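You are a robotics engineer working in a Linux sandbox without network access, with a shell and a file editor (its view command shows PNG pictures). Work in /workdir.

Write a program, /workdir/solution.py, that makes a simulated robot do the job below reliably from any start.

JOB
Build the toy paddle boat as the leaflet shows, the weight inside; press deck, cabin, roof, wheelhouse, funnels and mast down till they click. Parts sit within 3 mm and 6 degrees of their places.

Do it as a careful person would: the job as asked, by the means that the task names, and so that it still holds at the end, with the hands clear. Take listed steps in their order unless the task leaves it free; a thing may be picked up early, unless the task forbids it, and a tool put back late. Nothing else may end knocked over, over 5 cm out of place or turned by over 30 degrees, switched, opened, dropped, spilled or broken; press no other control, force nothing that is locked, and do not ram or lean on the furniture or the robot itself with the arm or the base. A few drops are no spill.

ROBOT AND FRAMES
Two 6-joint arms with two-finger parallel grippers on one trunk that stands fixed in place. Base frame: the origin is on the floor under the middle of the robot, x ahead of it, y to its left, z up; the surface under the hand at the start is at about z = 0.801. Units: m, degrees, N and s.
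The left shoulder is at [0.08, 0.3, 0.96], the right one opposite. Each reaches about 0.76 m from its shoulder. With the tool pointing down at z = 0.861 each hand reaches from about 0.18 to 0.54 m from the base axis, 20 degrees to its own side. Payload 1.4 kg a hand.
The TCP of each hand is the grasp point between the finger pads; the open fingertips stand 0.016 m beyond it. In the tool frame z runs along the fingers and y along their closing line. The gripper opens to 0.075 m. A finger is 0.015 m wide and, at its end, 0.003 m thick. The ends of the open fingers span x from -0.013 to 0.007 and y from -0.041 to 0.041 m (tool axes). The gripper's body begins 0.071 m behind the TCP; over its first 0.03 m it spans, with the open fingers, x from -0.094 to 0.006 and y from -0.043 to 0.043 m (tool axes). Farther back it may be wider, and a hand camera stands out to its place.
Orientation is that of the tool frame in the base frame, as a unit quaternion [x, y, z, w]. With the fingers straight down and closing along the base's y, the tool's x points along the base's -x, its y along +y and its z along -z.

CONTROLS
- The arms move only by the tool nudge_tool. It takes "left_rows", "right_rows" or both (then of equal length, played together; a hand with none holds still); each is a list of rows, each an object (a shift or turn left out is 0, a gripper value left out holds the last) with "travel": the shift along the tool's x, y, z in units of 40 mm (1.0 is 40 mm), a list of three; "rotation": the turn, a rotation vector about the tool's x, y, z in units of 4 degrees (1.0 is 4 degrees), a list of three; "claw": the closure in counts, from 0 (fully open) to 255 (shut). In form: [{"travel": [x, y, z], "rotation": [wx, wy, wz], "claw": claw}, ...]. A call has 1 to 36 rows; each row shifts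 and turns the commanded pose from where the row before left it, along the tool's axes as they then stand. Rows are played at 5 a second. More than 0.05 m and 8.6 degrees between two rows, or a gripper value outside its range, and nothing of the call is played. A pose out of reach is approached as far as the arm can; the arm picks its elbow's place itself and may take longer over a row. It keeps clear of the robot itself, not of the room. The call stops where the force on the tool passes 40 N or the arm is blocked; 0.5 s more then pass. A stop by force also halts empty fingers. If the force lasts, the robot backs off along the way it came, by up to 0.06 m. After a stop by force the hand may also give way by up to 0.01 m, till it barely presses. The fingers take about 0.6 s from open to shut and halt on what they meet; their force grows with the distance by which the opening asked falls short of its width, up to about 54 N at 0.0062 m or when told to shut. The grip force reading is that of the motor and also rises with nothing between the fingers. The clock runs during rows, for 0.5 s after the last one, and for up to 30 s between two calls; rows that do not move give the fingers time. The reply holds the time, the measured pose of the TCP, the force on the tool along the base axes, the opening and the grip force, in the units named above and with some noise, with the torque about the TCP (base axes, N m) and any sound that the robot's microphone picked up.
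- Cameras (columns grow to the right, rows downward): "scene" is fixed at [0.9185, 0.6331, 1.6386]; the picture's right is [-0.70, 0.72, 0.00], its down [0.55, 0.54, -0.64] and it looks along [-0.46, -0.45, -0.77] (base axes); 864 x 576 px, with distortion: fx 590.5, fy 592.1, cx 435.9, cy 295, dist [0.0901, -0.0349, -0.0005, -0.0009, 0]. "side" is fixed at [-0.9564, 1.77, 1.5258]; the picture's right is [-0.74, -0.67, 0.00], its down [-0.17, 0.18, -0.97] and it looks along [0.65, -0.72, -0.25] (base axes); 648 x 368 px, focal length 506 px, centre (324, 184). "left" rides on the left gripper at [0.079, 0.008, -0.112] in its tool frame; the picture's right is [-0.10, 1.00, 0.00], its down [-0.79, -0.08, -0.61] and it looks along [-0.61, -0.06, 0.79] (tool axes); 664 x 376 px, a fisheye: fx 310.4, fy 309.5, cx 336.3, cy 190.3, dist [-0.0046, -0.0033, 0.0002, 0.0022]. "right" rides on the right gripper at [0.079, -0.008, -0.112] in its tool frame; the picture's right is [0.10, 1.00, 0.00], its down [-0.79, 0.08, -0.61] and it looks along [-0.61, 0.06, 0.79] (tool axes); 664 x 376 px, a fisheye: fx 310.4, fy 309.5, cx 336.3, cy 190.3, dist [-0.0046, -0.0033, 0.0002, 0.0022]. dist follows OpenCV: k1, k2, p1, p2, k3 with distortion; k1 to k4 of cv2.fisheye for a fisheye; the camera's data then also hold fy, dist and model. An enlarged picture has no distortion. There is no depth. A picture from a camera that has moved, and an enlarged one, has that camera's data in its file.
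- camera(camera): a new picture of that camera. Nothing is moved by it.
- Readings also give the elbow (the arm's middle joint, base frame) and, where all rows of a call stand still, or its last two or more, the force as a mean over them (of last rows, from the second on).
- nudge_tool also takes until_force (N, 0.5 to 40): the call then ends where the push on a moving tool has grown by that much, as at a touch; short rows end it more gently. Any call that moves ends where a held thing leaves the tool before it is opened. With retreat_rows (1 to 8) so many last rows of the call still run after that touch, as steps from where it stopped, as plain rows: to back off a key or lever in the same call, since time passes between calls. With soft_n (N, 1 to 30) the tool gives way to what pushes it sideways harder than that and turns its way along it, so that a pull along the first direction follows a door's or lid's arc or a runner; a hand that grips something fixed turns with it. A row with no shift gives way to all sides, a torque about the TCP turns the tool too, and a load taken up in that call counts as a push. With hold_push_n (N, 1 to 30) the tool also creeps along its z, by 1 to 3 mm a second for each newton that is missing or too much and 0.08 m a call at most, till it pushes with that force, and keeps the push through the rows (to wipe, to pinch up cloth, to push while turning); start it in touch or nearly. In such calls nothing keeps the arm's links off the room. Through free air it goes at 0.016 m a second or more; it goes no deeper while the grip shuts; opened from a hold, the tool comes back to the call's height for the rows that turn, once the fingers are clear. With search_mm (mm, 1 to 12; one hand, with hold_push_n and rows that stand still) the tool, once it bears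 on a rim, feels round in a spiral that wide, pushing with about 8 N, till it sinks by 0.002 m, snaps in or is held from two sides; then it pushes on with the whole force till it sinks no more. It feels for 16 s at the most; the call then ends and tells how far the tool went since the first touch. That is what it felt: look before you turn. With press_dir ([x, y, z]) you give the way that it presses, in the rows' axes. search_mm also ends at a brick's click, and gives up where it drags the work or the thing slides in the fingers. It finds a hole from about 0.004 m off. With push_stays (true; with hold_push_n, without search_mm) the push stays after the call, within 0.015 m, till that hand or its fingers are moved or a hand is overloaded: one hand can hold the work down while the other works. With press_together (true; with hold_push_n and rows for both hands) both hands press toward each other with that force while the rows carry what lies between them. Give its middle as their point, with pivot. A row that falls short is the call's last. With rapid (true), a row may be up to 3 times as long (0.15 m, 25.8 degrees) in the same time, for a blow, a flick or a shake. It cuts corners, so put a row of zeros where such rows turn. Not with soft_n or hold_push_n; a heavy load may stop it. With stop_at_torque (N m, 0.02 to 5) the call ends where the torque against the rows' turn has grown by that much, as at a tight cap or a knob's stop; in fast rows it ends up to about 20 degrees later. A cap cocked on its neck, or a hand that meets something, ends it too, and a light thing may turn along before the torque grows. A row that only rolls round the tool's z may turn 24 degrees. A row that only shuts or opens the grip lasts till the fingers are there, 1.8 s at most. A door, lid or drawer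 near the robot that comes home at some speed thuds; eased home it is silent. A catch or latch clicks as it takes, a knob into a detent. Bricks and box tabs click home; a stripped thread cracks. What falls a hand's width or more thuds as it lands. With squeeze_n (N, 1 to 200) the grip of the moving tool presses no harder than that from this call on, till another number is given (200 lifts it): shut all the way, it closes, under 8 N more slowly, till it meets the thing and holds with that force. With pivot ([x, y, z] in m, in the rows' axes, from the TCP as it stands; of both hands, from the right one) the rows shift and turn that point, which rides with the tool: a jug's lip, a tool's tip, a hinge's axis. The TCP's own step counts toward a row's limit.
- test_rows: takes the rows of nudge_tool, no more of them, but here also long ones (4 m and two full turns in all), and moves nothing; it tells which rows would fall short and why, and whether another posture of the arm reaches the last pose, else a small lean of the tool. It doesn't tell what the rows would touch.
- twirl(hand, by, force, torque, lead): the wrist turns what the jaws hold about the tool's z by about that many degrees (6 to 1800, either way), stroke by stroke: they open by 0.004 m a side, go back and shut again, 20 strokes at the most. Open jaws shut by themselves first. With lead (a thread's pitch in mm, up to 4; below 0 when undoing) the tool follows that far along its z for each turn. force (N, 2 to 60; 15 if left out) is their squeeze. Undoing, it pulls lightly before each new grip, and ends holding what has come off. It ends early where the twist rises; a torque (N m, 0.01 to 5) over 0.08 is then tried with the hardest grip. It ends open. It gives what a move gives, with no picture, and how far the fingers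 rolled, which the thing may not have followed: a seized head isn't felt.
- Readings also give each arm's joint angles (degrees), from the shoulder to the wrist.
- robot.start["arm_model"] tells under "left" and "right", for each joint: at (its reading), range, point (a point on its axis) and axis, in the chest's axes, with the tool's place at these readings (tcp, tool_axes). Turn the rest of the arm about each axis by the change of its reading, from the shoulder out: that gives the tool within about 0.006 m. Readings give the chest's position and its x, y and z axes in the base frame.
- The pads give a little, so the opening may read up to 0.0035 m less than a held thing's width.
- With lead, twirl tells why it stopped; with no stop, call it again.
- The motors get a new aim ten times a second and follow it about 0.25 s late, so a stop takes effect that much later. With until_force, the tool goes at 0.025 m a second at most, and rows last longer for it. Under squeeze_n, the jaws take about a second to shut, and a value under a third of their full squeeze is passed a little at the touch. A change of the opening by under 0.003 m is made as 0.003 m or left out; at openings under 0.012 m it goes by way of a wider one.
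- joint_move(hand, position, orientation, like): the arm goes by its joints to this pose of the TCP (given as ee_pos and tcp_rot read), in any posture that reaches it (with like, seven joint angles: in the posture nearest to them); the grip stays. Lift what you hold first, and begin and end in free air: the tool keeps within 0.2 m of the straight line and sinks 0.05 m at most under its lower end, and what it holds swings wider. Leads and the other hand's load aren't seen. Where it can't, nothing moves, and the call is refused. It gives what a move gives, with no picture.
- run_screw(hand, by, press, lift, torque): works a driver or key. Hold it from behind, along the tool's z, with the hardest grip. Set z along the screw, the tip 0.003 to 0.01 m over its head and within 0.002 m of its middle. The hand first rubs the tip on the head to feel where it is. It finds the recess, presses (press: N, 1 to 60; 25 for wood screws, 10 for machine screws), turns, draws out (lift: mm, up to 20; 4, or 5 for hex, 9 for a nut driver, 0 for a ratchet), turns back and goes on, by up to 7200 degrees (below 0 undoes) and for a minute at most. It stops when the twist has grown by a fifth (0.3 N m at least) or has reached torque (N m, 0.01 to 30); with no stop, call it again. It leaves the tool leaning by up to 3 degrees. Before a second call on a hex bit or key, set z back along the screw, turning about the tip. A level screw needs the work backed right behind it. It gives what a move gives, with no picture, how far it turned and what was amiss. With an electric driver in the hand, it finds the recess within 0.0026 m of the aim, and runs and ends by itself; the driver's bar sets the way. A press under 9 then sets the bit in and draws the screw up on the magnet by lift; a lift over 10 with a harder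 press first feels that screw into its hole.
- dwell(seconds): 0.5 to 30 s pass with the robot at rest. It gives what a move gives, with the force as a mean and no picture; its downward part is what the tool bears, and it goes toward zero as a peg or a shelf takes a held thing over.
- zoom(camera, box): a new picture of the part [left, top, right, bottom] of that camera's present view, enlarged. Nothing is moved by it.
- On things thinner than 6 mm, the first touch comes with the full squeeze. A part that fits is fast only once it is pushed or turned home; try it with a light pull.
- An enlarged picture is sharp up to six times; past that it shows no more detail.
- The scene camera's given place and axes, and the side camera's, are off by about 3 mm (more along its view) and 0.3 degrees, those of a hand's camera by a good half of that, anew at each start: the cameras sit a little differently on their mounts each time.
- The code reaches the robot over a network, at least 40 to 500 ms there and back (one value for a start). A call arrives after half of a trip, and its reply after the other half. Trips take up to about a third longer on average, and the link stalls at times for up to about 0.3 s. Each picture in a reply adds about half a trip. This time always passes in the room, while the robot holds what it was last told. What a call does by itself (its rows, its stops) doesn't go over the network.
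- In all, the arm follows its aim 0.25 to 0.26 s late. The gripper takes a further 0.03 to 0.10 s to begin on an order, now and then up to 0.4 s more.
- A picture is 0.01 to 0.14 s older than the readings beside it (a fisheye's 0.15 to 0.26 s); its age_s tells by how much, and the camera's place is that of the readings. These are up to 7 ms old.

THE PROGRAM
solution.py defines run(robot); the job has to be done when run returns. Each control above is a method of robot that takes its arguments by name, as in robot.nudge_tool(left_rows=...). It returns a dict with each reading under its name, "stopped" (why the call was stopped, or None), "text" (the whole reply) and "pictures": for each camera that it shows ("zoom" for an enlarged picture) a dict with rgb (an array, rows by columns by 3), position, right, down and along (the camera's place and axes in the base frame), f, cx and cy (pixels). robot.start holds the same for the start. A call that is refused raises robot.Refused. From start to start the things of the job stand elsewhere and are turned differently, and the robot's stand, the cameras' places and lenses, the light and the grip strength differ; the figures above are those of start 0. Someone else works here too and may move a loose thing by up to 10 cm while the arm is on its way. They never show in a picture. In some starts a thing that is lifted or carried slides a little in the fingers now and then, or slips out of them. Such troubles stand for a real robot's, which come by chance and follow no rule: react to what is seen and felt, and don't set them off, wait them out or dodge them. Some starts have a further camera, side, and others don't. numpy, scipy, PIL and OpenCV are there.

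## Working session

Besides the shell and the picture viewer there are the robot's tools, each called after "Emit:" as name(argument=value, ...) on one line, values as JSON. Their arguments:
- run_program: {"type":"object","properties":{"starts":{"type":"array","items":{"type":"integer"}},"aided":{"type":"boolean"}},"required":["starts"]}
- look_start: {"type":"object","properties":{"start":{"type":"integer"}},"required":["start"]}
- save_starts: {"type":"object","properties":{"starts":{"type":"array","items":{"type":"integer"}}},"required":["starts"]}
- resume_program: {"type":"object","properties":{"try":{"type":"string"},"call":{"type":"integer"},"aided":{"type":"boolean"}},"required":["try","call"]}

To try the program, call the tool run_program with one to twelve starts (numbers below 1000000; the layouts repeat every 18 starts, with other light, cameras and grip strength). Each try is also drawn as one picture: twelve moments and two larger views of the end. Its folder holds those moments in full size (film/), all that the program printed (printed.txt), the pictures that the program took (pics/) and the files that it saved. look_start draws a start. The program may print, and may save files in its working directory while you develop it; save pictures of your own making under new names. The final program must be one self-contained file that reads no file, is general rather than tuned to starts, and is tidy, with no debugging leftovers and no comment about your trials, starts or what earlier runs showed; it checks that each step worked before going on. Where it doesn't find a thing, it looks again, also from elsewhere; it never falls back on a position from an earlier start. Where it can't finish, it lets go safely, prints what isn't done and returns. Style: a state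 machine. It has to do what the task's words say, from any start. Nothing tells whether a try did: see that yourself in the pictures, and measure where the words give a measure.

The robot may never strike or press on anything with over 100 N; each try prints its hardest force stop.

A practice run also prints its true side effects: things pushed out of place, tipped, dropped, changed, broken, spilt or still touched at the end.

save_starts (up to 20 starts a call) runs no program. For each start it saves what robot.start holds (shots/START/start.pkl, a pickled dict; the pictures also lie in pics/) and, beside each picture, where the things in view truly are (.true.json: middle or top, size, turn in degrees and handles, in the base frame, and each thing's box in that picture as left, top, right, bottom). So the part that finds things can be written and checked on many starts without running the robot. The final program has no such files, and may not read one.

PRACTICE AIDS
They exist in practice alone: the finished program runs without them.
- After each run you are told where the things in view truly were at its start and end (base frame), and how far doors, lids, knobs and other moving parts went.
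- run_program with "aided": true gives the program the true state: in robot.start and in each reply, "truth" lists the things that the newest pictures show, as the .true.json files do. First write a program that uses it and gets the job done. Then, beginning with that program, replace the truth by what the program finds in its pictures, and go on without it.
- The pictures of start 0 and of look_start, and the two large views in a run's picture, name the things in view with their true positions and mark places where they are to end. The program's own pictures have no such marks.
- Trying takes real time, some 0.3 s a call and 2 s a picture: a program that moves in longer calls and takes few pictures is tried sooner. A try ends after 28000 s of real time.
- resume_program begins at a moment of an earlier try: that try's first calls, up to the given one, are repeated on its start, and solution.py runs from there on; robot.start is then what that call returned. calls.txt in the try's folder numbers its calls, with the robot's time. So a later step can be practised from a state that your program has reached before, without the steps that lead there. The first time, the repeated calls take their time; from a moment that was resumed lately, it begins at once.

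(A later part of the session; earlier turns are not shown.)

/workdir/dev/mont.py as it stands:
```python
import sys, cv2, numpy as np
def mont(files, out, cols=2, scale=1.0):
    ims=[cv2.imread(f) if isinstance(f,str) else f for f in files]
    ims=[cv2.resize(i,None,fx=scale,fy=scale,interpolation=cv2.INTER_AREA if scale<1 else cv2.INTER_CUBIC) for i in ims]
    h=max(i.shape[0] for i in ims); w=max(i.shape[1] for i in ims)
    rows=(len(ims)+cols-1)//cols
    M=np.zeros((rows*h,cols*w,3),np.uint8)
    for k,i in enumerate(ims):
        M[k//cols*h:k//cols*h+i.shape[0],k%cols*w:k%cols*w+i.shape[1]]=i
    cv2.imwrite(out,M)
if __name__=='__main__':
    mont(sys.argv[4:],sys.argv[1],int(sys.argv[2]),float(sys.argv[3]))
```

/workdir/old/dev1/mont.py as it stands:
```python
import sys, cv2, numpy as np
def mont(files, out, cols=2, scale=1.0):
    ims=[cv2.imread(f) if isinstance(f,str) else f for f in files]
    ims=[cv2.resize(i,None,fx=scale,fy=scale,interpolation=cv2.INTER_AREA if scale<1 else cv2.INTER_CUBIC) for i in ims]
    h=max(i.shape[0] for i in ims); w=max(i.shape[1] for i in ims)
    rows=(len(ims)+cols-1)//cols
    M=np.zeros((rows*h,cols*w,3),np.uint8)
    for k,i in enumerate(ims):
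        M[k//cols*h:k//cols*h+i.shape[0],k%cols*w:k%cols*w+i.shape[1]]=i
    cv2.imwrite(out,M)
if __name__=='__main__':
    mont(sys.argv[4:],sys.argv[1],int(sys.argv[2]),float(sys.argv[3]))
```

```bash
cd /workdir; cat src/n_machine.py
```

```text
from m_rig import *  # build: drop


# ----------------------------------------------------------------------------
# The state machine
# ----------------------------------------------------------------------------

class State(Enum):
    SURVEY = auto()
    CHOOSE = auto()
    SEARCH = auto()
    FETCH = auto()
    SET_DOWN = auto()
    FIT = auto()
    PRESS = auto()
    CHECK = auto()
    RECOVER = auto()
    INSPECT = auto()
    GIVE_UP = auto()
    FINISH = auto()
    END = auto()


AFTER_SETBACK = {State.PRESS: State.CHECK, State.INSPECT: State.FINISH, State.GIVE_UP: State.FINISH, State.FINISH: State.END}
STAND_OFF = 0.045
MOST_ATTEMPTS, MOST_PRESSES, MOST_INSPECTIONS = 12, 3, 3


def backed_off(tool, by=STAND_OFF):
    return shifted(tool, -by * tool[:3, 2])


class Builder:
    """Each state is the method of that name, and returns the next state."""

    def __init__(self, robot):
        self.world = World(robot.start)
        self.rig = Rig(robot, self.world)
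        self.part = self.transfer = None
        self.attempts = self.inspections = 0
        self.shunned, self.eyes, self.sought = [], [], set()

    def run(self):
        state = State.SURVEY
        while state is not State.END:
            trace(state.name, self.part and nm(self.part))  # dev
            try:
                state = getattr(self, state.name.lower())()
            except (Setback, self.rig.robot.Refused) as setback:
                trace("SETBACK", setback)  # dev
                print(f"Setback: {setback}")
                state = AFTER_SETBACK.get(state, State.RECOVER)
        self.report()

    def survey(self):
        """Gauge the cameras, find the board and look along it for the parts."""
        world, rig = self.world, self.rig
        if not world.has_board:
            for arm in world.arms:
                rig.slide(arm, shifted(arm.hand.pose, Z * max(0, 1.0 - arm.hand.pose[2, 3])), 0.03)
                rig.follow(arm, np.linspace(arm.aim, lookout(arm, (-8, 20, -25)[self.attempts % 3]), 8)[1:])
                world.gauge_camera(arm, rig.snap(arm, arm.hand.pose[:3, 3], 0.055))
            views = [rig.snap(arm, apply(arm.camera.pose, (0, -0.5, 1)), 2) for arm in world.arms]
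            if not world.locate_board(views):
                raise Setback("the work board is not in view")
            self.spot_all(world.missing[:5], SURE)
        for y in (0.12, 0.37, -0.12, -0.37):
            self.look_over(apply(world.board.pose, (0, y, 0)), 0.18)
        self.spot_all(world.missing, SURE)
        self.confirm(world.missing)
        return State.CHOOSE

    def look_over(self, point, radius, distances=(0.3, 0.36, 0.45)):
        """Look down on a place, with an empty hand if possible and else with the nearer one; returns the outlines seen."""
        world, rig = self.world, self.rig
        for arm in sorted(world.arms, key=lambda arm: bool(arm.held) + length(point - arm_base(arm.name))):
            other = world.other(arm)
            if not other.held and length(other.hand.pose[:3, 3] - point) < 0.3:
                rig.park(other)
            seen_through = [part for part in world.known if radius > 0.1 or length(part.centre - point) < 0.01]
            if rig.aim_camera(arm, point, radius / 2, distances, (45, 57, 69), seen_through, [arm.camera.pose[:3, 3], point - X]):
                return rig.look([arm], point, radius)
        return []

    def spot_all(self, parts, least):
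        return [part for part in parts if self.world.spot(part, self.world.album, least)]

    def confirm(self, parts):
        """Take a close look at whatever may be one of these missing parts."""
        hints = self.spot_all(parts, HINT)
        for part in hints:
            self.world.forget(part)
        for part in hints:
            self.look_over(part.centre, part.shape.radius + 0.05, (0.22, 0.28, 0.36))
            self.spot_all([part], DOUBTFUL)

    def choose(self):
        """Take the leaflet's first open step, and plan the next carry for it."""
        world = self.world
        part = next((part for part in world.parts[1:] if not part.done), None)
        if part is None:
            return State.INSPECT
        if part is not self.part:
            self.part, self.shunned, self.attempts = part, [], 0
        self.attempts += 1
        if self.attempts > MOST_ATTEMPTS:
            return State.GIVE_UP
        self.sought -= {part, world.hull}
        if set(world.missing) - self.sought:
            return State.SEARCH
        transfer = next_transfer(world, part, self.shunned)
        if transfer is None:
            world.forget(part)
            return State.GIVE_UP if world.holder else State.CHOOSE
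        self.transfer = transfer
        trace("  PLAN", nm(transfer.part), transfer.arm.name, "cost %.1f width %.0f" % (transfer.cost, transfer.grip.width / MM), "to", nm(transfer.onto), np.degrees(np.arccos([-(T @ transfer.grasp)[2, 2] * .9999 for T in (transfer.part.pose, transfer.goal)])), np.array([transfer.opening_before, transfer.opening_after]) / MM)  # dev
        return self.carry() if world.holder else State.FETCH

    def carry(self):
        return State.SET_DOWN if self.transfer.onto is self.world.board else State.FIT

    def search(self):
        """Look for a missing part where it was last seen, then all along the board."""
        world = self.world
        part = next(part for part in world.missing if part not in self.sought)
        self.sought.add(part)
        world.album.clear()
        places = [apply(world.board.pose, (0, y + RANDOM.uniform(-0.03, 0.03), 0)) for y in np.linspace(-0.4, 0.4, 5)]
        for place in sorted(places, key=lambda place: length(place - part.centre)):
            self.look_over(place, 0.18)
            if not self.spot_all([part], SURE):
                self.confirm([part])
            if world.knows(part):
                break
        else:
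            self.spot_all([part], LIKELY)
        self.spot_all(world.missing, SURE)
        self.sought &= set(world.missing)
        return State.CHOOSE

    def fetch(self):
        """Come up to the part, looking at it twice on the way, grip it and lift it."""
        world, rig, transfer = self.world, self.rig, self.transfer
        arm, part = transfer.arm, transfer.part
        planned = part.pose @ transfer.grasp
        rig.set_opening(arm, transfer.opening_before)
        rig.travel(arm, arm.nearest_joints(backed_off(planned)))
        world.belief.loosen(part, spread([2, 2, 0.5], [1, 1, 3]))
        for margin, distances in ((0.06, (0.03, 0.018)), (0.025, (0.008, 0))):
            shown = agreement(rig.look([arm], part.centre, part.shape.radius + margin), part)
            if shown < SURE and part.parent in (world.board, None):
                world.spot(part, world.album[-1:], max(shown, LIKELY))
            if not world.knows(part) or part.kind.distance(part.pose, planned @ inverse(transfer.grasp), spread(12, 12)) > 1:
                trace("  MOVED", mmdeg(difference(part.pose @ transfer.grasp, planned)))  # dev
                rig.withdraw(arm, backed_off(planned))
                return State.CHOOSE
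            for distance in distances:
                rig.ease(arm, backed_off(part.pose @ transfer.grasp, distance))
        miss = rig.settle(arm, part.pose @ transfer.grasp)
        trace("  grasp miss", mmdeg(miss))  # dev
        self.shunned.append(planned)
        if max(*abs(miss[:2]), miss[2]) > 4 * MM:
            raise Setback(f"something keeps the hand from the {part.kind.name}")
        rig.set_opening(arm, 0)
        if not transfer.grip.fits(arm.width):
            raise Setback(f"the fingers missed the {part.kind.name}")
        arm.held = part
        in_hand = nudged(np.eye(4), miss * (1, 0, 1, 0, 1, 0)) @ inverse(transfer.grasp)
        world.place(part, arm.hand.pose @ in_hand, arm.hand, spread([1.5, 0.7, 1.5], 2.5))
        if part.presses and transfer.onto is part.support and part.is_near_seat(spread(5, 12)):
            self.eyes = [arm]
            rig.listen()
            return State.PRESS
        rig.withdraw(arm, shifted(arm.hand.pose, Z * 0.035))
        return self.carry()

    def over(self, height):
        """The tool's pose with the held part so high above its goal."""
        if not self.world.knows(self.transfer.onto):
            raise Setback("the boat is not where it was")
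        return shifted(self.transfer.goal, Z * height) @ inverse(self.transfer.part.local)

    def let_go(self):
        transfer, arm = self.transfer, self.transfer.arm
        self.rig.set_opening(arm, transfer.opening_after)
        arm.held = None
        self.world.place(transfer.part, transfer.goal, transfer.onto, spread(1.5, 3))
        self.rig.withdraw(arm, backed_off(arm.hand.pose))

    def set_down(self):
        """Put the held part on a free place on the board."""
        rig, part, arm = self.rig, self.transfer.part, self.transfer.arm
        rig.travel(arm, arm.nearest_joints(self.over(0.025)))
        rig.look([arm], part.centre, 0.15)
        for height in (12, 4):
            rig.ease(arm, self.over(height * MM))
        rig.slide(arm, self.over(-2 * MM), 0.002)
        self.let_go()
        rig.look([arm], part.centre, part.shape.radius + 0.05)
        return State.CHOOSE

    def fit(self):
        """Line the held part up over its seat, watched by both hands' cameras, and slide it on."""
        world, rig, transfer = self.world, self.rig, self.transfer
        arm, part = transfer.arm, transfer.part
        kind, other = part.kind, world.other(arm)
        rig.travel(arm, arm.nearest_joints(self.over(kind.depth + 0.03)))
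        mouth, radius = transfer.goal[:3, 3] + Z * kind.depth, part.shape.radius + 0.025
        watched = rig.aim_camera(other, mouth + Z * 0.012, 0.012, (0.2, 0.26, 0.33, 0.42), (15, 25, 35, 50), [part], [arm.camera.pose[:3, 3]])
        self.eyes = [arm, other] if watched else [arm]
        world.belief.loosen(part, spread([2, 0.3, 2], [1, 4, 1]))
        rig.look(self.eyes, mouth, 0.12)
        for _ in range(3):
            trace("  in hand", mmdeg(difference(part.local, inverse(transfer.grasp))))  # dev
            if kind.distance(part.local, inverse(transfer.grasp), spread(7, 9)) > 1:
                return State.CHOOSE
            for height in (18, 12):
                rig.ease(arm, self.over(kind.depth + height * MM))
            rig.look(self.eyes, mouth + Z * 0.015, radius)
            for height in (7, 3):
                rig.ease(arm, self.over(kind.depth + height * MM))
            rig.look(self.eyes, mouth + Z * 0.01, radius)
            miss = difference(part.pose, shifted(transfer.goal, Z * kind.depth))
            trace("  above", mmdeg(miss))  # dev
            if length(miss[:2]) < 2.5 * MM and rig.feel_in(arm, self.over(kind.depth - 7.5 * MM)):
                rig.listen()
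                rig.lower(arm, self.over(kind.drop or 3 * MM))
                trace("  down", mmdeg(difference(part.pose, transfer.goal)))  # dev
                return State.PRESS if kind.clicks else State.CHECK
            trace("  AGAIN", mmdeg(difference(part.pose, shifted(transfer.goal, Z * kind.depth))))  # dev
            rig.withdraw(arm, self.over(kind.depth + 0.03))
            world.belief.loosen(part, spread(1, 2))
        self.shunned.append(self.over(kind.drop))
        raise Setback(f"the {kind.name} does not go onto its seat")

    def press(self):
        """Press the held part down till it clicks. If something pops loose, ease the part up and press anew."""
        world, rig, arm = self.world, self.rig, self.transfer.arm
        self.part.presses += 1
        room, wound = Room(world, arm), arm.q + FIRM_PUSH * wind_up(arm.name, arm.q)
        if room.arm_gap(wound) < min(0.03, room.arm_gap(wound, False)):
            rig.park(world.other(arm))
            self.eyes = [arm]
        rig.push_down(arm)
        self.part.clicked = rig.snapped and not rig.popped
        for _ in range(2):
            if rig.popped:
                rig.listen()
                rig.withdraw(arm, self.over(3 * MM))
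                rig.push_down(arm)
                self.part.clicked = not rig.popped
        return State.CHECK

    def check(self):
        """Let go, and see whether the part sits as it should."""
        part = self.part
        self.let_go()
        edges = self.rig.look(self.eyes, part.centre, part.shape.radius + 0.04)
        trace("  CHECKED", nm(part), part.clicked, "%.2f" % agreement(edges, part), mmdeg(difference(part.pose, self.transfer.goal)), true_place(part))  # dev
        seated = self.world.knows(part) and agreement(edges, part) > LIKELY and part.is_near_seat(SEATED)
        part.done = part.clicked or seated and (part.presses >= MOST_PRESSES or not part.kind.clicks)
        if part.clicked:
            self.world.place(part, self.transfer.goal, part.support, spread(0.4, 0.7))
        return State.CHOOSE

    def recover(self):
        """Draw the hand back from whatever it met, and see whether it still holds its part."""
        world, rig = self.world, self.rig
        self.attempts += 1
        if self.attempts > MOST_ATTEMPTS:
            return State.GIVE_UP
        if self.transfer is None:
            return State.SURVEY
        arm, grip, part = self.transfer.arm, self.transfer.grip, self.transfer.part
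        rig.send(arm, [{}] * 3)
        if arm.held and grip.fits(arm.width):
            rig.withdraw(arm, shifted(arm.hand.pose, Z * 0.02))
            return State.CHOOSE
        if arm.held:
            arm.held = None
            world.forget(part)
        rig.set_opening(arm, self.transfer.opening_before)
        rig.withdraw(arm, backed_off(arm.hand.pose))
        return State.CHOOSE

    def inspect(self):
        """Look over both ends of the finished boat; a part that has left its seat is an open step again."""
        world = self.world
        self.inspections += 1
        loose = [part for part in world.parts[2:] if not part.clicked]
        for part in loose:
            part.done = False
            world.belief.loosen(part, spread(1, 2))
        for x in (BOW_PEG, STERN_PEG):
            self.look_over(apply(world.hull.pose, (x * MM, 0, 0.07)), 0.09, (0.22, 0.28, 0.36))
        for part in loose:
            part.done = part.parent is part.support and part.is_near_seat(1.2 * SEATED)
            trace("  INSPECTED", nm(part), part.done, true_place(part))  # dev
        return State.FINISH if all(part.done for part in loose) or self.inspections >= MOST_INSPECTIONS else State.CHOOSE

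    def give_up(self):
        """Put down what is still held: on a free place if one is in reach, else on whatever lies under it."""
        world, arm = self.world, self.world.holder
        self.transfer = arm and GripPlanner(world, arm.held, []).by_the_board(lambda place: 0)
        if self.transfer:
            self.set_down()
        return State.FINISH

    def finish(self):
        """Take the hands clear."""
        for arm in self.world.arms:
            if arm.held:
                self.rig.unload(arm)
        for arm in self.world.arms if self.world.has_board else []:
            self.rig.park(arm)
        return State.END

    def report(self):
        parts = self.world.parts[1:]
        faults = [f"the {part.kind.name} is not on its seat" for part in parts if not part.done]
        faults += [f"the {part.kind.name} was not heard to click" for part in parts if part.done and part.kind.clicks > part.clicked]
        print(f"Not done: {'; '.join(faults)}." if faults else "The boat is built.")


def run(robot):
    Builder(robot).run()
```

```bash
cd /workdir; cat src/k_world.py src/m_rig.py
```

```text
from j_arm import *  # build: drop


# ----------------------------------------------------------------------------
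# What the robot knows of its work place
# ----------------------------------------------------------------------------

SURE, DOUBTFUL, LIKELY, ABSENT, HINT = 0.55, 0.42, 0.33, 0.25, 0.2
EASIEST_FIRST = [HULL, DECK, ROOF, WHEEL, CABIN, WHEELHOUSE, FUNNEL, RING, MAST, FLAG, WEIGHT]


class World:
    def __init__(self, start):
        self.belief = Belief()
        self.arms = [Arm(name, self.belief, start) for name in SIDE]
        self.board = Frame(np.eye(4), shape=board_shape())
        self.fixtures = [Frame(np.eye(4), self.board, shape) for shape in fixture_shapes()]
        self.backdrop = Frame(np.eye(4), self.board, backdrop_shape())
        self.hull = Part(HULL)
        self.parts = [self.hull]
        for kind, support, seat in LEAFLET:
            self.parts.append(Part(kind, next(part for part in self.parts if part.kind is support), seat))
        self.album = []

    @property
    def has_board(self):
        return self.board in self.belief.slots

    def knows(self, part):
        return not isinstance(part.lineage()[-1], Part)

    @property
    def known(self):
        return [part for part in self.parts if self.knows(part)]

    @property
    def missing(self):
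        return [part for kind in EASIEST_FIRST for part in self.parts if part.kind is kind and part.parent is None]

    @property
    def holder(self):
        return next((arm for arm in self.arms if arm.held), None)

    def with_riders(self, part):
        return [body for body in self.parts if part in body.lineage()]

    def kind_of(self, part):
        """What the part is like with all that sits on it."""
        return joined_kind(self.with_riders(part)) if self.with_riders(part)[1:] else part.kind

    def other(self, arm):
        return self.arms[arm is self.arms[0]]

    def place(self, part, where, parent, sigma):
        part.put(where, parent)
        self.belief.reset(part, sigma)

    def view(self, arm, picture):
        arm.read_picture(picture)
        TR["arm"] = arm.name  # dev
        other = self.other(arm)
        return View(picture, arm.camera, [arm.hand, *arm.fingers, other.hand, *other.fingers, *other.links(other.q)])

    def gauge_camera(self, arm, view):
        """Find how the camera sits on its mount from where it shows its own fingers."""
        fit(self.belief, [view], arm.fingers, [])
        trace_look(self, [view], []); trace("mount", mmdeg(difference(arm.camera.local, arm.mount)))  # dev

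    def locate_board(self, views):
        where = find_board(views, self.board)
        if where is not None:
            self.board.local = where
            self.belief.reset(self.board, spread([15, 25, 10], [0.01, 0.01, 3]))
            self.update(views)
        return self.has_board

    def unsettle(self, part):
        self.belief.loosen(part, spread([5, 5, 1.5], [3, 3, 10]) if part.parent is self.board else spread(4, 9))

    def forget(self, part):
        if all(arm.held is not part for arm in self.arms):
            part.put(part.pose, None)

    def update(self, views):
        """Bring arms, board and known parts into line with new views; returns the outlines.

        A part that doesn't show where it should gets more freedom, and if that doesn't help it is looked for anew.
        """
        for arm in self.arms:
            arm.predict()
        self.belief.loosen(self.board, spread([0.4, 0.4, 0.02], [0, 0, 0.05]))
        for part in self.known:
            self.belief.loosen(part, spread([0.6, 0.6, 0.1], [0.1, 0.1, 0.6]) if part.parent is self.board else spread(0.12, 0.2))
        for least, remedy in ((DOUBTFUL, self.unsettle), (ABSENT, self.forget), (0, None)):
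            before, bodies = self.belief.save(), [self.board, *self.known]
            edges = fit(self.belief, views, bodies, bodies)
            amiss = [part for part in self.known if not part.done and showing(edges, part) > 50 and agreement(edges, part) < least]
            if not amiss:
                break
            trace("   amiss", [(nm(p), round(agreement(edges, p), 2)) for p in amiss])  # dev
            self.belief.restore(before)
            for part in amiss:
                remedy(part)
        trace_look(self, views, edges)  # dev
        self.album = self.album[-6:] + [view.freeze(self.board) for view in views]
        return edges

    def spot(self, part, views, least):
        """Look for a loose part in the views, and take note of it if it shows well enough."""
        bodies = [self.board, *self.fixtures, *[body for body in self.known if body not in self.with_riders(part)]]
        sighting = find_part(self.kind_of(part), views, self.board, bodies)
        trace("  spot", nm(part), sighting and ("%.2f" % sighting.quality, (inverse(self.board.pose) @ sighting.pose)[:3, 3] / MM, sighting.pose[2, :3]))  # dev
        if sighting is None or sighting.quality < least:
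            return None
        self.place(part, part.kind.nearest(sighting.pose, part.pose), self.board, sighting.sigma)
        return sighting
from l_plan import *  # build: drop


# ----------------------------------------------------------------------------
# Moving the arms and taking pictures
# ----------------------------------------------------------------------------

ROW_TRAVEL, ROW_TURN, MOST_ROWS = 0.04, 4 * DEG, 36
SQUEEZE, PUSHES, MOST_TRIM = 40, (9, 15, 20, 25, 30, 34), spread([8, 8, 12], 1.5)


class Setback(Exception):
    """A move or a step did not come out as it should."""


def lookout(arm, outwards=-8):
    """A high posture from which the hand's camera has the counter in view."""
    return np.radians([outwards * SIDE[arm.name], 8, 72, 85, 0, 0])


def rows_through(arm, aims):
    """The rows that take the command through these postures, rounded as the robot plays them, and where they leave it."""
    rows, sent = [], arm.sent
    for target in forward(arm.name, aims)[0]:
        for step in straight(sent, target, 0.045):
            change = inverse(sent) @ step
            shift, angles = (change[:3, 3] / MM).round(1) * MM, (turn_vector(change[:3, :3]) / DEG).round(1) * DEG
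            rows.append({"travel": (shift / ROW_TRAVEL).tolist(), "rotation": (angles / ROW_TURN).tolist()})
            sent = sent @ pose(turn(angles), shift)
    return rows, sent


class Rig:
    def __init__(self, robot, world):
        self.robot, self.world = robot, world
        self.snapped = self.popped = False

    def send(self, arm, rows, **options):
        cut_short = False
        for first in range(0, len(rows), MOST_ROWS):
            try:
                reply = self.robot.nudge_tool(**{f"{arm.name}_rows": rows[first:first + MOST_ROWS]}, **options)
            except self.robot.Refused:
                arm.halt()
                raise
            for each in self.world.arms:
                each.read(reply)
            heard = str(reply.get("heard"))
            snapped, popped = "snap" in heard or "click" in heard, "pop" in heard
            self.snapped, self.popped = self.snapped or snapped, popped or self.popped and not snapped
            cut_short |= "short by" in reply["text"]
            if reply["stopped"]:
                arm.halt()
                raise Setback(f"the {arm.name} arm was {reply['stopped']}")
        if cut_short:
            arm.halt()

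    def listen(self):
        """From now on, note whether a part snaps home, and whether one pops loose after that."""
        self.snapped = self.popped = False

    def command(self, arm, aims, **options):
        """Send the arm's command through these postures, and let the arm come to rest."""
        aims = np.clip(aims, JOINT_LOW, JOINT_HIGH)
        (rows, arm.sent), arm.aim = rows_through(arm, aims), aims[-1]
        self.send(arm, rows + [{}], **options)

    def allows(self, arm, aims):
        return "short by" not in self.robot.test_rows(**{f"{arm.name}_rows": rows_through(arm, aims)[0]})["text"]

    def follow(self, arm, way):
        arm.target, arm.trim = way[-1], np.zeros(6)
        self.command(arm, way)

    def lead(self, arm, tools):
        """Take the tool through these poses, leading it by the arm's trim."""
        way = arm.nearest_joints(tools)
        arm.target = way[-1]
        self.command(arm, solve_joints(arm.name, nudged(forward(arm.name, way)[0], arm.trim))[0])
        trace("      move", arm.name, len(way), "miss", mmdeg(difference(arm.tool(arm.q), tools[-1])), "trim", mmdeg(arm.trim), "F", arm.force)  # dev

    def slide(self, arm, tool, pitch=0.008):
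        """Take the tool straight to a pose, by so many metres a row."""
        self.lead(arm, straight(arm.tool(arm.target), tool, pitch))

    def ease(self, arm, tool):
        """A step through free air. The joints trail alike while they keep going one way, so the lag is the next trim."""
        self.slide(arm, tool, 0.003)
        lag = difference(*forward(arm.name, [arm.aim, arm.q])[0])
        arm.trim = np.clip(0.2 * arm.trim + 0.8 * lag, -MOST_TRIM, MOST_TRIM)

    def settle(self, arm, tool):
        """Lead the tool on while it stays short of a pose; returns the step that is left, in the tool's axes."""
        for tries_left in (2, 1, 0):
            miss = difference(inverse(arm.hand.pose) @ tool, np.eye(4))
            if not tries_left or miss[2] < 1.3 * MM and length(miss[:2]) < 2.2 * MM:
                return miss
            self.ease(arm, tool)

    def feel_in(self, arm, tool):
        """Take the tool down to a pose; where what it holds lands on a rim, stir till it sinks. Tells whether it did."""
        self.slide(arm, tool, 0.0025)
        for radius in (1.8 * MM, 2.8 * MM, 3.8 * MM, None):
            miss = (arm.hand.pose - tool)[:3, 3]
            if miss[2] < 3 * MM or not radius:
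                return miss[2] < 3 * MM
            trace("  stir", miss / MM, arm.force)  # dev
            arm.trim[:3] -= np.r_[0.7 * miss[:2], MM]
            self.lead(arm, shifted(tool, np.vstack([level(circle(radius, sides=9), 0), np.zeros(3)])))

    def lower(self, arm, tool):
        """Take the tool down to a pose, leading it on while it stays short; returns how far above the pose it ends."""
        for lead in (4 * MM, 3 * MM, 0):
            self.slide(arm, tool, 0.0025)
            above = (arm.hand.pose - tool)[2, 3]
            if above < 1.5 * MM:
                break
            arm.trim[2] -= min(above, lead)
        return above

    def withdraw(self, arm, tool):
        """Take the tool up to a pose; on the way up it trails lower than on the way down."""
        arm.trim = spread([0, 0, 5], 0)
        self.slide(arm, tool)

    def push_down(self, arm):
        """Press down, harder by steps, till it clicks. The soft joints are wound up so as not to push sideways."""
        relaxed, top = arm.aim, arm.hand.pose[:3, 3]
        for force in PUSHES:
            lead = wind_up(arm.name, arm.q + arm.errors)
            force = min(force, MOST_WIND_UP / abs(lead).max())
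            aims = np.linspace(arm.aim, np.clip(arm.q + force * lead, JOINT_LOW, JOINT_HIGH), 4)[1:]
            if self.snapped or not self.allows(arm, aims):
                break
            self.command(arm, aims, squeeze_n=max(SQUEEZE, 2 * force))
            trace("      pushed %.0f" % force, arm.force, (arm.hand.pose[:3, 3] - top) / MM, "lead %.0f" % (force * abs(lead).max() / DEG))  # dev
            if force not in PUSHES or length(arm.hand.pose[:3, 3] - top) > (8 + 0.6 * force) * MM:
                break
        self.command(arm, np.linspace(arm.aim, relaxed, 6)[1:])

    def set_opening(self, arm, opening):
        if abs(arm.width - opening) > 2 * MM:
            self.send(arm, [{"claw": round(255 * (1 - opening / OPEN))}], squeeze_n=SQUEEZE)
            trace("      opening", opening / MM, arm.width / MM)  # dev
        if arm.width < opening - 5 * MM:
            self.send(arm, [{}] * 3)
            self.send(arm, [{"claw": round(255 * (1 - (arm.width - MM) / OPEN))}])

    def unload(self, arm):
        """Lower what the hand holds till it rests on something, and let go of it."""
        for _ in range(60):
            goal = shifted(arm.tool(arm.target), -Z * 6 * MM)
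            self.slide(arm, goal)
            if (arm.hand.pose - goal)[2, 3] > 5 * MM:
                break
        self.set_opening(arm, min(arm.width + 0.012, OPEN))
        part, arm.held = arm.held, None
        self.world.place(part, part.pose, self.world.board, spread(5, 10))
        self.withdraw(arm, shifted(arm.hand.pose, Z * 0.05))

    def travel(self, arm, goal):
        """Take the arm to a posture by a free way; the other arm makes room if it has to."""
        room, other = Room(self.world, arm), self.world.other(arm)
        way, shortfall = route(room, goal)
        if shortfall or arm.held is self.world.hull or room.arm_gap(goal) < min(0.05, room.arm_gap(goal, False)):
            self.park(other)
            way, shortfall = route(Room(self.world, arm), goal)
        trace("    travel", arm.name, goal / DEG, "shortfall %.1f" % (shortfall / MM))  # dev
        if shortfall > 8 * MM:
            raise Setback(f"there is no free way for the {arm.name} arm")
        self.follow(arm, way)

    def park(self, arm):
        if abs(arm.q - lookout(arm, 30)).max() > 5 * DEG:
            self.follow(arm, route(Room(self.world, arm), lookout(arm, 30))[0])

    def snap(self, arm, point, radius):
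        picture = self.robot.zoom(camera=arm.name, box=arm.box_round(point, radius))["pictures"]["zoom"]
        return self.world.view(arm, picture)

    def look(self, arms, point, radius):
        return self.world.update([self.snap(arm, point, radius) for arm in arms])

    def aim_camera(self, arm, point, radius, distances, elevations, but=(), unlike=()):
        """Bring the hand's camera where it has a ball in view, from another side than the given eyes; False if it can't."""
        world, room, other = self.world, Room(self.world, arm), self.world.other(arm)
        postures, eyes = viewpoints(room, point, distances, elevations)
        screens = [other.hand, *other.fingers, *other.links(other.q), *[part for part in world.known if part not in but]]
        hidden = np.mean([cast(spot, eyes - spot, screens)[0] < 1 for spot in point + radius * directions(10)], 0)
        costs = 4 * hidden + 0.25 * abs(postures - arm.q).max(1) + 3 * np.linalg.norm(eyes - point, axis=1)
        costs += 60 * np.maximum(np.minimum(0.055, room.arm_gap(postures, False)) - room.arm_gap(postures), 0)
        for eye in unlike:
            costs += 1.5 * (unit(eyes - point) @ unit(eye - point)) ** 2
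        free = (postures[k] for k in np.argsort(costs)[:150] if room.gap(postures[k]) > 0.02)
        for posture in itertools.islice(free, 4):
            way, shortfall = route(room, posture)
            if not shortfall:
                trace("    aim", arm.name, posture / DEG, "of", len(postures))  # dev
                self.follow(arm, way)
                return True
        trace("    NO VIEWPOINT", arm.name, len(postures))  # dev
        return False
```

```bash
cd /workdir; ls runs/020_start6/pics | head -40; cat dev/show.py; cd dev; timeout 100 python show.py 20 6 2 1 13 14 21 22 79 80
```

```text
000_left.json
000_left.png
000_right.json
000_right.png
000_scene.json
000_scene.png
000_side.json
000_side.png
003_zoom.json
003_zoom.png
007_zoom.json
007_zoom.png
008_zoom.json
008_zoom.png
009_zoom.json
009_zoom.png
012_zoom.json
012_zoom.png
015_zoom.json
015_zoom.png
017_zoom.json
017_zoom.png
020_zoom.json
020_zoom.png
023_zoom.json
023_zoom.png
026_zoom.json
026_zoom.png
030_zoom.json
030_zoom.png
033_zoom.json
033_zoom.png
043_zoom.json
043_zoom.png
044_zoom.json
044_zoom.png
047_zoom.json
047_zoom.png
048_zoom.json
048_zoom.png
"""show.py run start cols scale n n n ..."""
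import sys,glob
from mont import mont
d=glob.glob('/workdir/runs/%03d_start%s'%(int(sys.argv[1]),sys.argv[2]))[0]
mont([d+'/o%03d.jpg'%int(i) for i in sys.argv[5:]],'/workdir/v/a.png',int(sys.argv[3]),float(sys.argv[4]))
```

View /workdir/v/a.png

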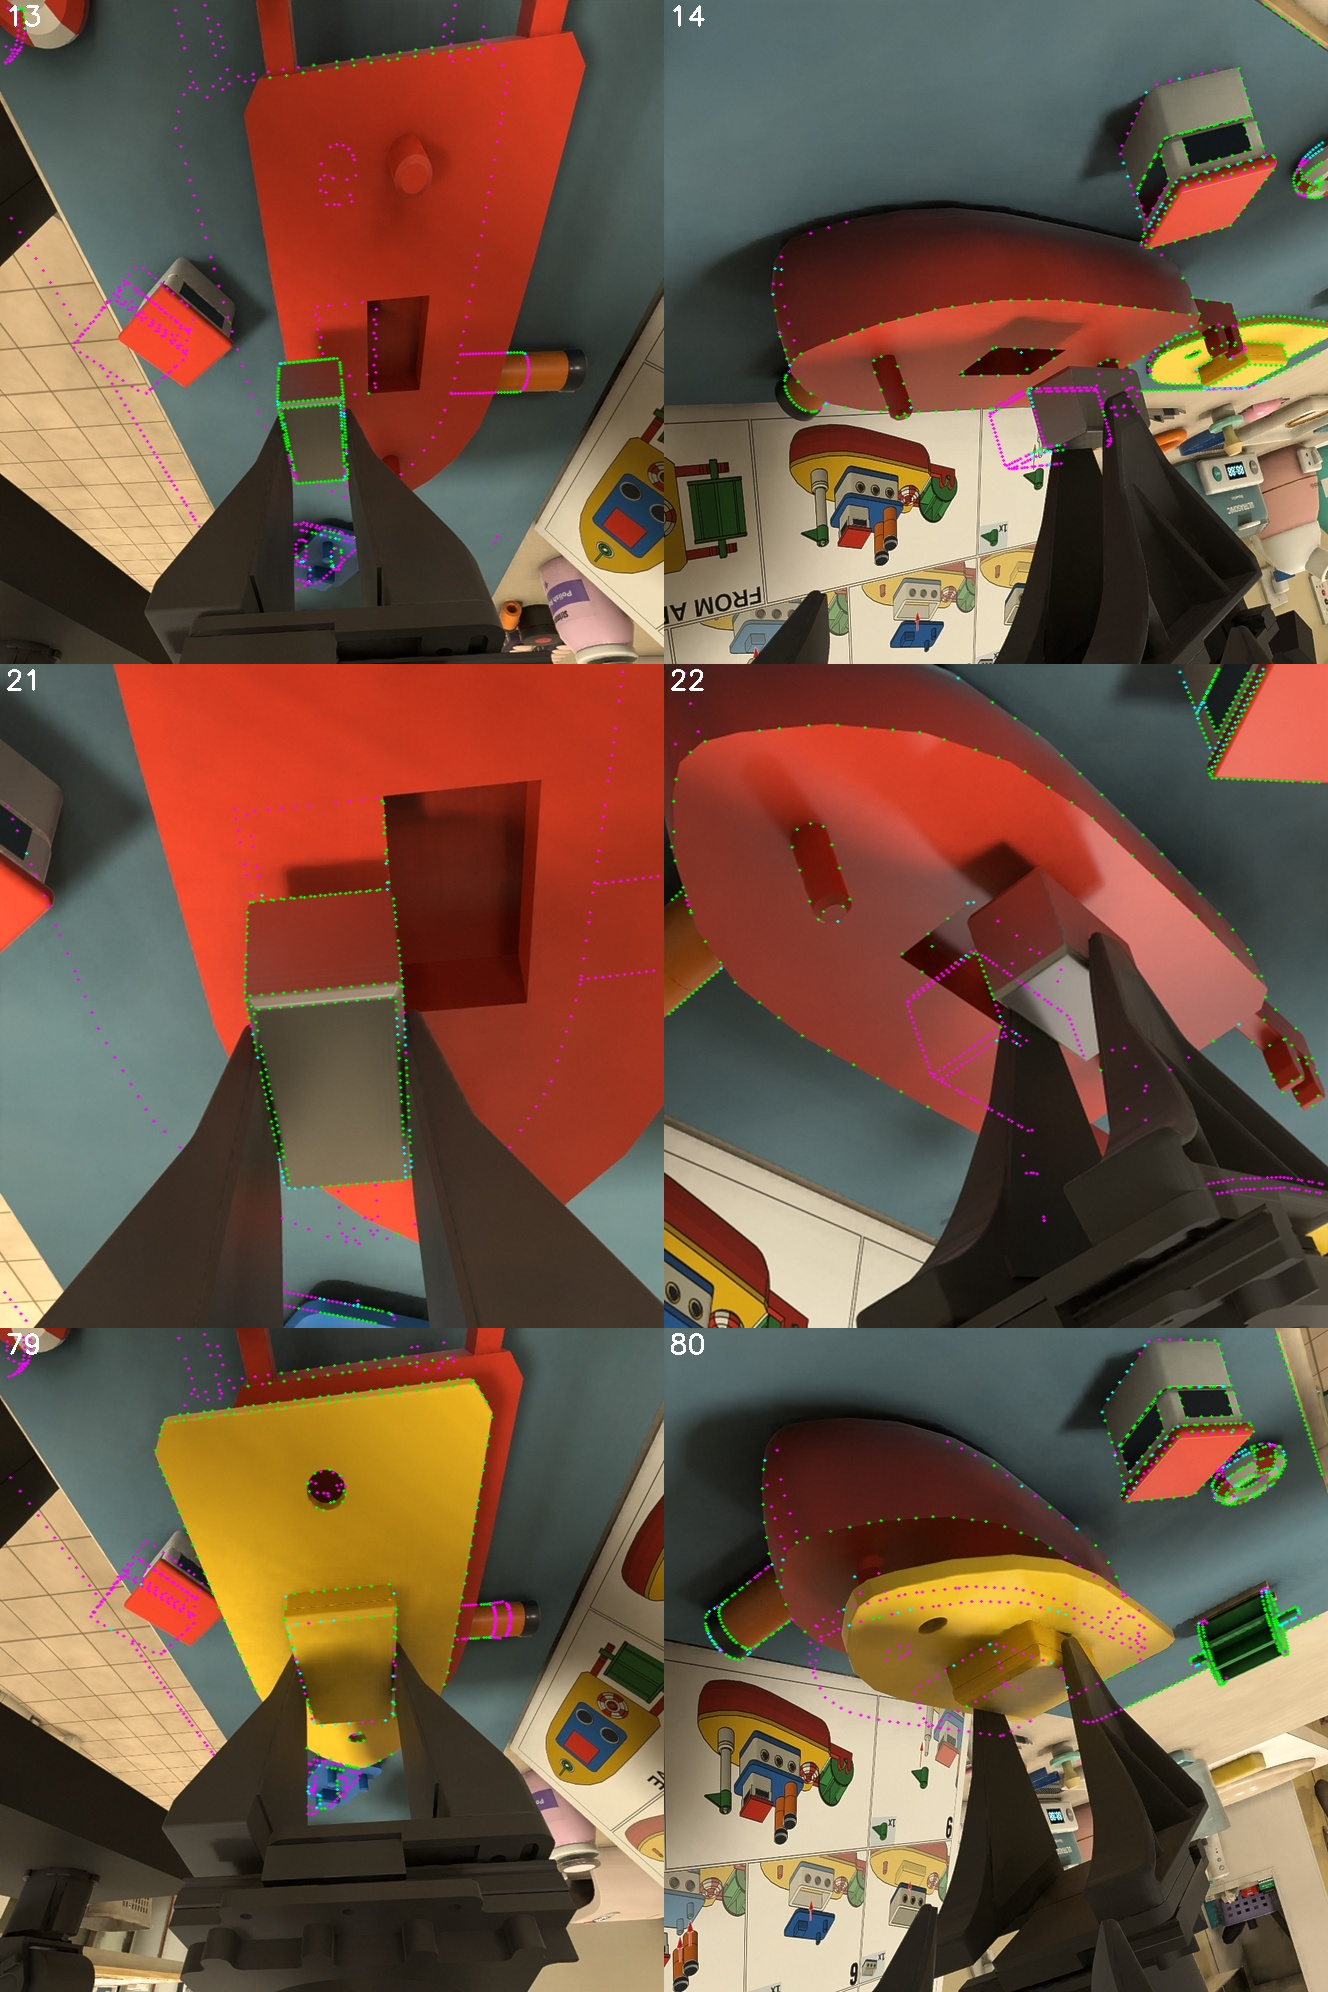

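```bash
cd /workdir; cat src/g_fit.py src/e_colour.py
```

```text
from f_view import *  # build: drop


# ----------------------------------------------------------------------------
# Fitting the edges of the models to pictures
# ----------------------------------------------------------------------------

FINEST_REACH, LEAST_FIRST_REACH, NEAR = 0.5 * MM, 4 * MM, 0.36


class Outline:
    """The edges of one body that should show in one view, and where the picture has them."""

    def __init__(self, view, body, bodies):
        self.view, self.body = view, body
        shape = body.shape
        eye = apply(inverse(body.pose), view.eye)
        facing = (shape.normals @ eye > shape.offsets)[shape.edge_faces]
        self.index = np.flatnonzero((facing[:, 0] != facing[:, 1]) | (facing[:, 0] & shape.edge_sharp))
        pixels, depth, across, run = self.place()
        keep = np.flatnonzero(view.holds(pixels, 4) & (depth > 0.03))
        if len(keep):
            covered = np.cumsum(run[keep])
            keep = keep[np.diff(covered // max(3, covered[-1] / 200), prepend=0) > 0]
            pixels, aside = pixels[keep], 0.4 * across[keep]
            reach, paint = view.cast(np.vstack([pixels - aside, pixels + aside]), bodies)
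            reach, paint = reach.reshape(2, -1), paint.reshape(2, -1)
            shown = reach.max(0) > depth[keep] - MM
            keep, self.paints, self.behind = keep[shown], paint[:, shown], (reach > reach[::-1])[:, shown]
            self.paints[self.paints == STEEL] = MIRROR
            self.border = (self.paints[0] != self.paints[1]) | (self.paints[0] == MIRROR)
        self.index = self.index[keep]

    def place(self):
        """Pixel, depth, unit normal and length in pixels of each piece of edge."""
        where, shape = self.body.pose, self.body.shape
        self.points = apply(where, shape.edge_points[self.index])
        ends = self.points + shape.edge_runs[self.index] @ where[:3, :3].T
        (pixels, ends), (depth, _) = self.view.project(np.stack([self.points, ends]))
        return pixels, depth, unit(ends - pixels)[:, ::-1] * (1, -1), np.linalg.norm(ends - pixels, axis=1)

    def match(self, reach):
        """Look across each piece of edge, up to reach metres, for the step in colour that suits it best."""
        view = self.view
        pixels, depth, across, _ = self.place()
        self.scale = view.focal / depth
        span = max(reach * self.scale.mean(), 2.0)
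        stride = max(1.0, span / 20)
        count = int(span / stride) + 5
        steps = np.arange(-count, count + 1) * stride
        line = pixels[:, None] + steps[:, None] * across[:, None]
        strip = np.concatenate([line + k * across[:, None, ::-1] * (1, -1) for k in (-1.5, 0, 1.5)])
        colours = cv2.remap(view.rgb, strip.astype(np.float32), None, cv2.INTER_LINEAR, borderMode=cv2.BORDER_REPLICATE)
        colours = colours.reshape(3, len(pixels), -1, 3).mean(0, dtype=np.float32)
        slope, steps = np.linalg.norm(colours[:, 3:-1] - colours[:, 1:-3], axis=2), steps[3:-3]
        before, here, after = slope[:, :-2], slope[:, 1:-1], slope[:, 2:]
        floor = 4 + 0.04 * colours[:, 3:-3].max(2)
        codes = colour_codes(colours * view.gain)
        codes = np.array([[codes[:, :-6], codes[:, 6:]], [codes[:, 1:-5], codes[:, 5:-1]]])
        like, swapped = (LIKENESS[paints[..., None], codes] for paints in (self.paints, self.paints[::-1]))
        fits = 0.1 + 0.9 * np.maximum(like, 0.7 * (self.behind & self.border)[..., None] * (1 - swapped)).max(0)
        merit = here**2 / (here**2 + floor**2) * fits.prod(0) * ((here >= before) & (here > after))
        nearness = 1 / (1 + (steps / span) ** 2)
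        best = (np.arange(len(pixels)), np.argmax(merit * nearness**2 * here**0.3, 1))
        before, here, after = before[best], here[best], after[best]
        peak = np.clip((after - before) / np.maximum(4 * here - 2 * (before + after), 1e-6), -1, 1)
        self.found = pixels + (steps[best[1]] + stride * peak)[:, None] * across
        self.across, self.merit, self.span = across, merit[best], span
        self.trust = self.merit * np.where(self.border, 1, (self.paints[0] != BLACK) * (0.4 if reach < 2.5 * MM else 0.05))

    def derivative(self, belief):
        """The slots of the frames that move these edges in the picture, and how far each step moves each piece."""
        _, depth, across, _ = self.place()
        camera = self.view.frame.pose
        local = apply(inverse(camera), self.points)
        pull = np.c_[across, -(across * local[:, :2]).sum(1) / depth] @ camera[:3, :3].T
        carriers, holders = self.body.lineage(), self.view.frame.lineage()
        slots, columns = [], []
        for frame in carriers + holders:
            sign = (frame in carriers) - (frame in holders)
            if sign and frame in belief.slots:
                axes = np.eye(3) if frame.parent is None else frame.parent.pose[:3, :3]
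                columns += [sign * pull @ axes, sign * np.cross(self.points - frame.pose[:3, 3], pull) @ axes]
                slots.append(belief.slots[frame])
        return np.concatenate(slots), np.hstack(columns)

    def doubt(self, belief):
        """How far the edges may lie from where they are believed, in metres."""
        slots, derivative = self.derivative(belief)
        return math.sqrt((derivative @ belief.covariance[np.ix_(slots, slots)] * derivative).sum(1).mean())

    def misses(self):
        return ((self.place()[0] - self.found) * self.across).sum(1)

    def agreement(self):
        """For each piece of edge, from 0 to 1, how well the picture shows it where it should be."""
        slack = np.maximum(0.9, 0.35 * MM * self.scale)
        return self.merit * np.exp(-0.5 * (self.misses() / slack) ** 2)


def fit(belief, views, targets, bodies):
    """Move the belief's frames till the targets' edges lie on the pictures' edges; returns the outlines."""
    stiffness = np.linalg.inv(belief.covariance)
    system, total, reaches, edges, widest = stiffness, np.zeros(len(stiffness)), {}, [], math.inf
    for stage in range(12):
        if stage > 2 and widest < 1.5 * FINEST_REACH:
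            break
        if stage < 2 or widest > 2 * MM:
            edges = [Outline(view, body, bodies) for view in views for body in targets]
            edges = [outline for outline in edges if len(outline.index) >= 4]
        widest = 0
        for outline in edges:
            key = outline.view, outline.body
            reaches[key] = reaches.get(key) or max(2.5 * outline.doubt(belief), LEAST_FIRST_REACH)
            reach = max(reaches[key] * 0.55**stage, FINEST_REACH)
            outline.match(reach)
            widest = max(widest, reach)
        for tolerance in (0.8, 0.35):
            system, slope = stiffness.copy(), stiffness @ total
            for outline in edges:
                miss, (slots, derivative) = outline.misses(), outline.derivative(belief)
                noise = ((0.15 * outline.span / outline.scale) ** 2 + (0.1 * MM) ** 2) * (1 + len(miss) / 20)
                weight = outline.trust / (1 + (miss / (tolerance * outline.span)) ** 2) ** 2 / noise
                system[np.ix_(slots, slots)] += derivative.T @ (derivative * weight[:, None])
                slope[slots] += derivative.T @ (miss / outline.scale * weight)
            step = np.linalg.solve(system, -slope)
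            total += step
            for frame, slot in belief.slots.items():
                frame.move(step[slot])
    covariance = np.linalg.inv(system)
    belief.covariance = (covariance + covariance.T) / 2
    return edges


def showing(edges, body):
    """How many pieces of the body's border should show from near by."""
    return sum(outline.border.sum() for outline in edges if outline.body is body and length(outline.view.eye - body.centre) < NEAR)


def agreement(edges, body):
    """From 0 to 1, how well the pictures bear out the body's edges. Those within one paint often show faintly."""
    found, expected = 0, 4
    for outline in edges:
        if outline.body is body:
            found += outline.agreement() @ np.where(outline.border, 1, 0.6)
            expected += np.where(outline.border, 1, 0.35).sum()
    return found / expected
from d_shapes import *  # build: drop


# ----------------------------------------------------------------------------
# Colours. A tint is the logarithm of red and of blue over green, with the picture balanced on the mat
# ----------------------------------------------------------------------------

MAT_COLOUR = np.array([76, 92, 92], np.float32)
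TINT_LOW, TINT_STEP, TINT_COUNT = np.array([(-1.6, -2.8, 2.0), (0.025, 0.03, 0.25), (160, 128, 16)], np.float32)

# Paint, palest tint, deepest tint, how far a tint may lie off the line between them, range of brightness
SHADES = [(RED, (0.5, -0.08), (2.2, -0.9), 0.15, (15, 400)),
          (ORANGE, (0.52, -0.7), (0.8, -2.6), 0.09, (25, 400)),
          (YELLOW, (0.16, -0.7), (0.36, -2.8), 0.1, (30, 400)),
          (GREEN, (-0.25, -0.33), (-1.4, -1.5), 0.12, (10, 400)),
          (BLUE, (-0.3, 0.25), (-1.4, 0.75), 0.09, (20, 400)),
          (WHITE, (0.0, -0.06), (0.09, -0.2), 0.04, (60, 400)),
          (NAVY, (-0.1, 0.1), (0.08, -0.1), 0.08, (0, 55)),
          (STEEL, (0.03, -0.08), (0.13, -0.24), 0.045, (40, 140)),
          (STEEL, (-0.18, 0.05), (0.25, -0.42), 0.05, (20, 60)),
          (MAT, (-0.21, 0.05), (-0.14, -0.06), 0.045, (30, 180)),
          (BLACK, (0.0, -0.05), (0.16, -0.25), 0.06, (0, 75)),
          (BEIGE, (0.15, -0.27), (0.3, -0.5), 0.045, (50, 400))]


def tints(colours):
    logs = np.log(colours + np.float32(8))
    red, green, blue = logs[..., 0], logs[..., 1], logs[..., 2]
    return red - green, blue - green, np.maximum(np.maximum(red, green), blue)


def colour_codes(colours):
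    """Each colour's column in LIKENESS."""
    code = 0
    for value, low, step, count in zip(tints(colours), TINT_LOW, TINT_STEP, TINT_COUNT):
        code = code * int(count) + np.clip((value - low) / step, 0, count - 1).astype(np.int32)
    return code


def likeness_table():
    """For each paint and colour code, from 0 to 1, how well they agree."""
    red, blue, bright = [low + step * (np.arange(count) + 0.5) for low, step, count in zip(TINT_LOW, TINT_STEP, TINT_COUNT)]
    tint = np.stack(np.meshgrid(red, blue, indexing="ij"), -1)
    table = np.zeros((OTHER + 1, *TINT_COUNT.astype(int)), np.float32)
    for paint, pale, deep, width, limits in SHADES:
        line, (darkest, brightest) = np.subtract(deep, pale), np.log(np.add(limits, 8))
        along = np.clip((tint - pale) @ line / (line @ line), 0, 1)
        off = ((tint - pale - along[..., None] * line) ** 2).sum(-1, keepdims=True) / (width**2 + 2 / np.exp(2 * bright))
        beyond = (bright - np.clip(bright, darkest, brightest)) / 0.3
        table[paint] = np.maximum(table[paint], (1 + (off + beyond**2) / 4) ** -2)
    table /= np.maximum(table.max(0), 0.25)
    table[MIRROR], table[OTHER] = table[[STEEL, RED]].max(0), 1 - table[:WHITE].max(0)
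    return table.reshape(len(table), -1)


LIKENESS = likeness_table()
GROUND_LIKENESS = np.maximum([LIKENESS[[MAT, BEIGE]].max(0), LIKENESS[MAT]], 0.3)


def balance(rgb):
    """The gains that give the mat in this picture its usual colour."""
    colours = rgb[::6, ::6].reshape(-1, 3)
    red, blue, bright = tints(colours)
    mat = colours[(red < -0.08) & (red > -0.33) & (abs(blue) < 0.16) & (bright > 3.6)]
    if len(mat) < 150:
        return np.ones(3, np.float32)
    gain = MAT_COLOUR / np.median(mat, 0).astype(np.float32)
    return gain * np.clip(gain[1], 0.7, 1.4) / gain[1]
```

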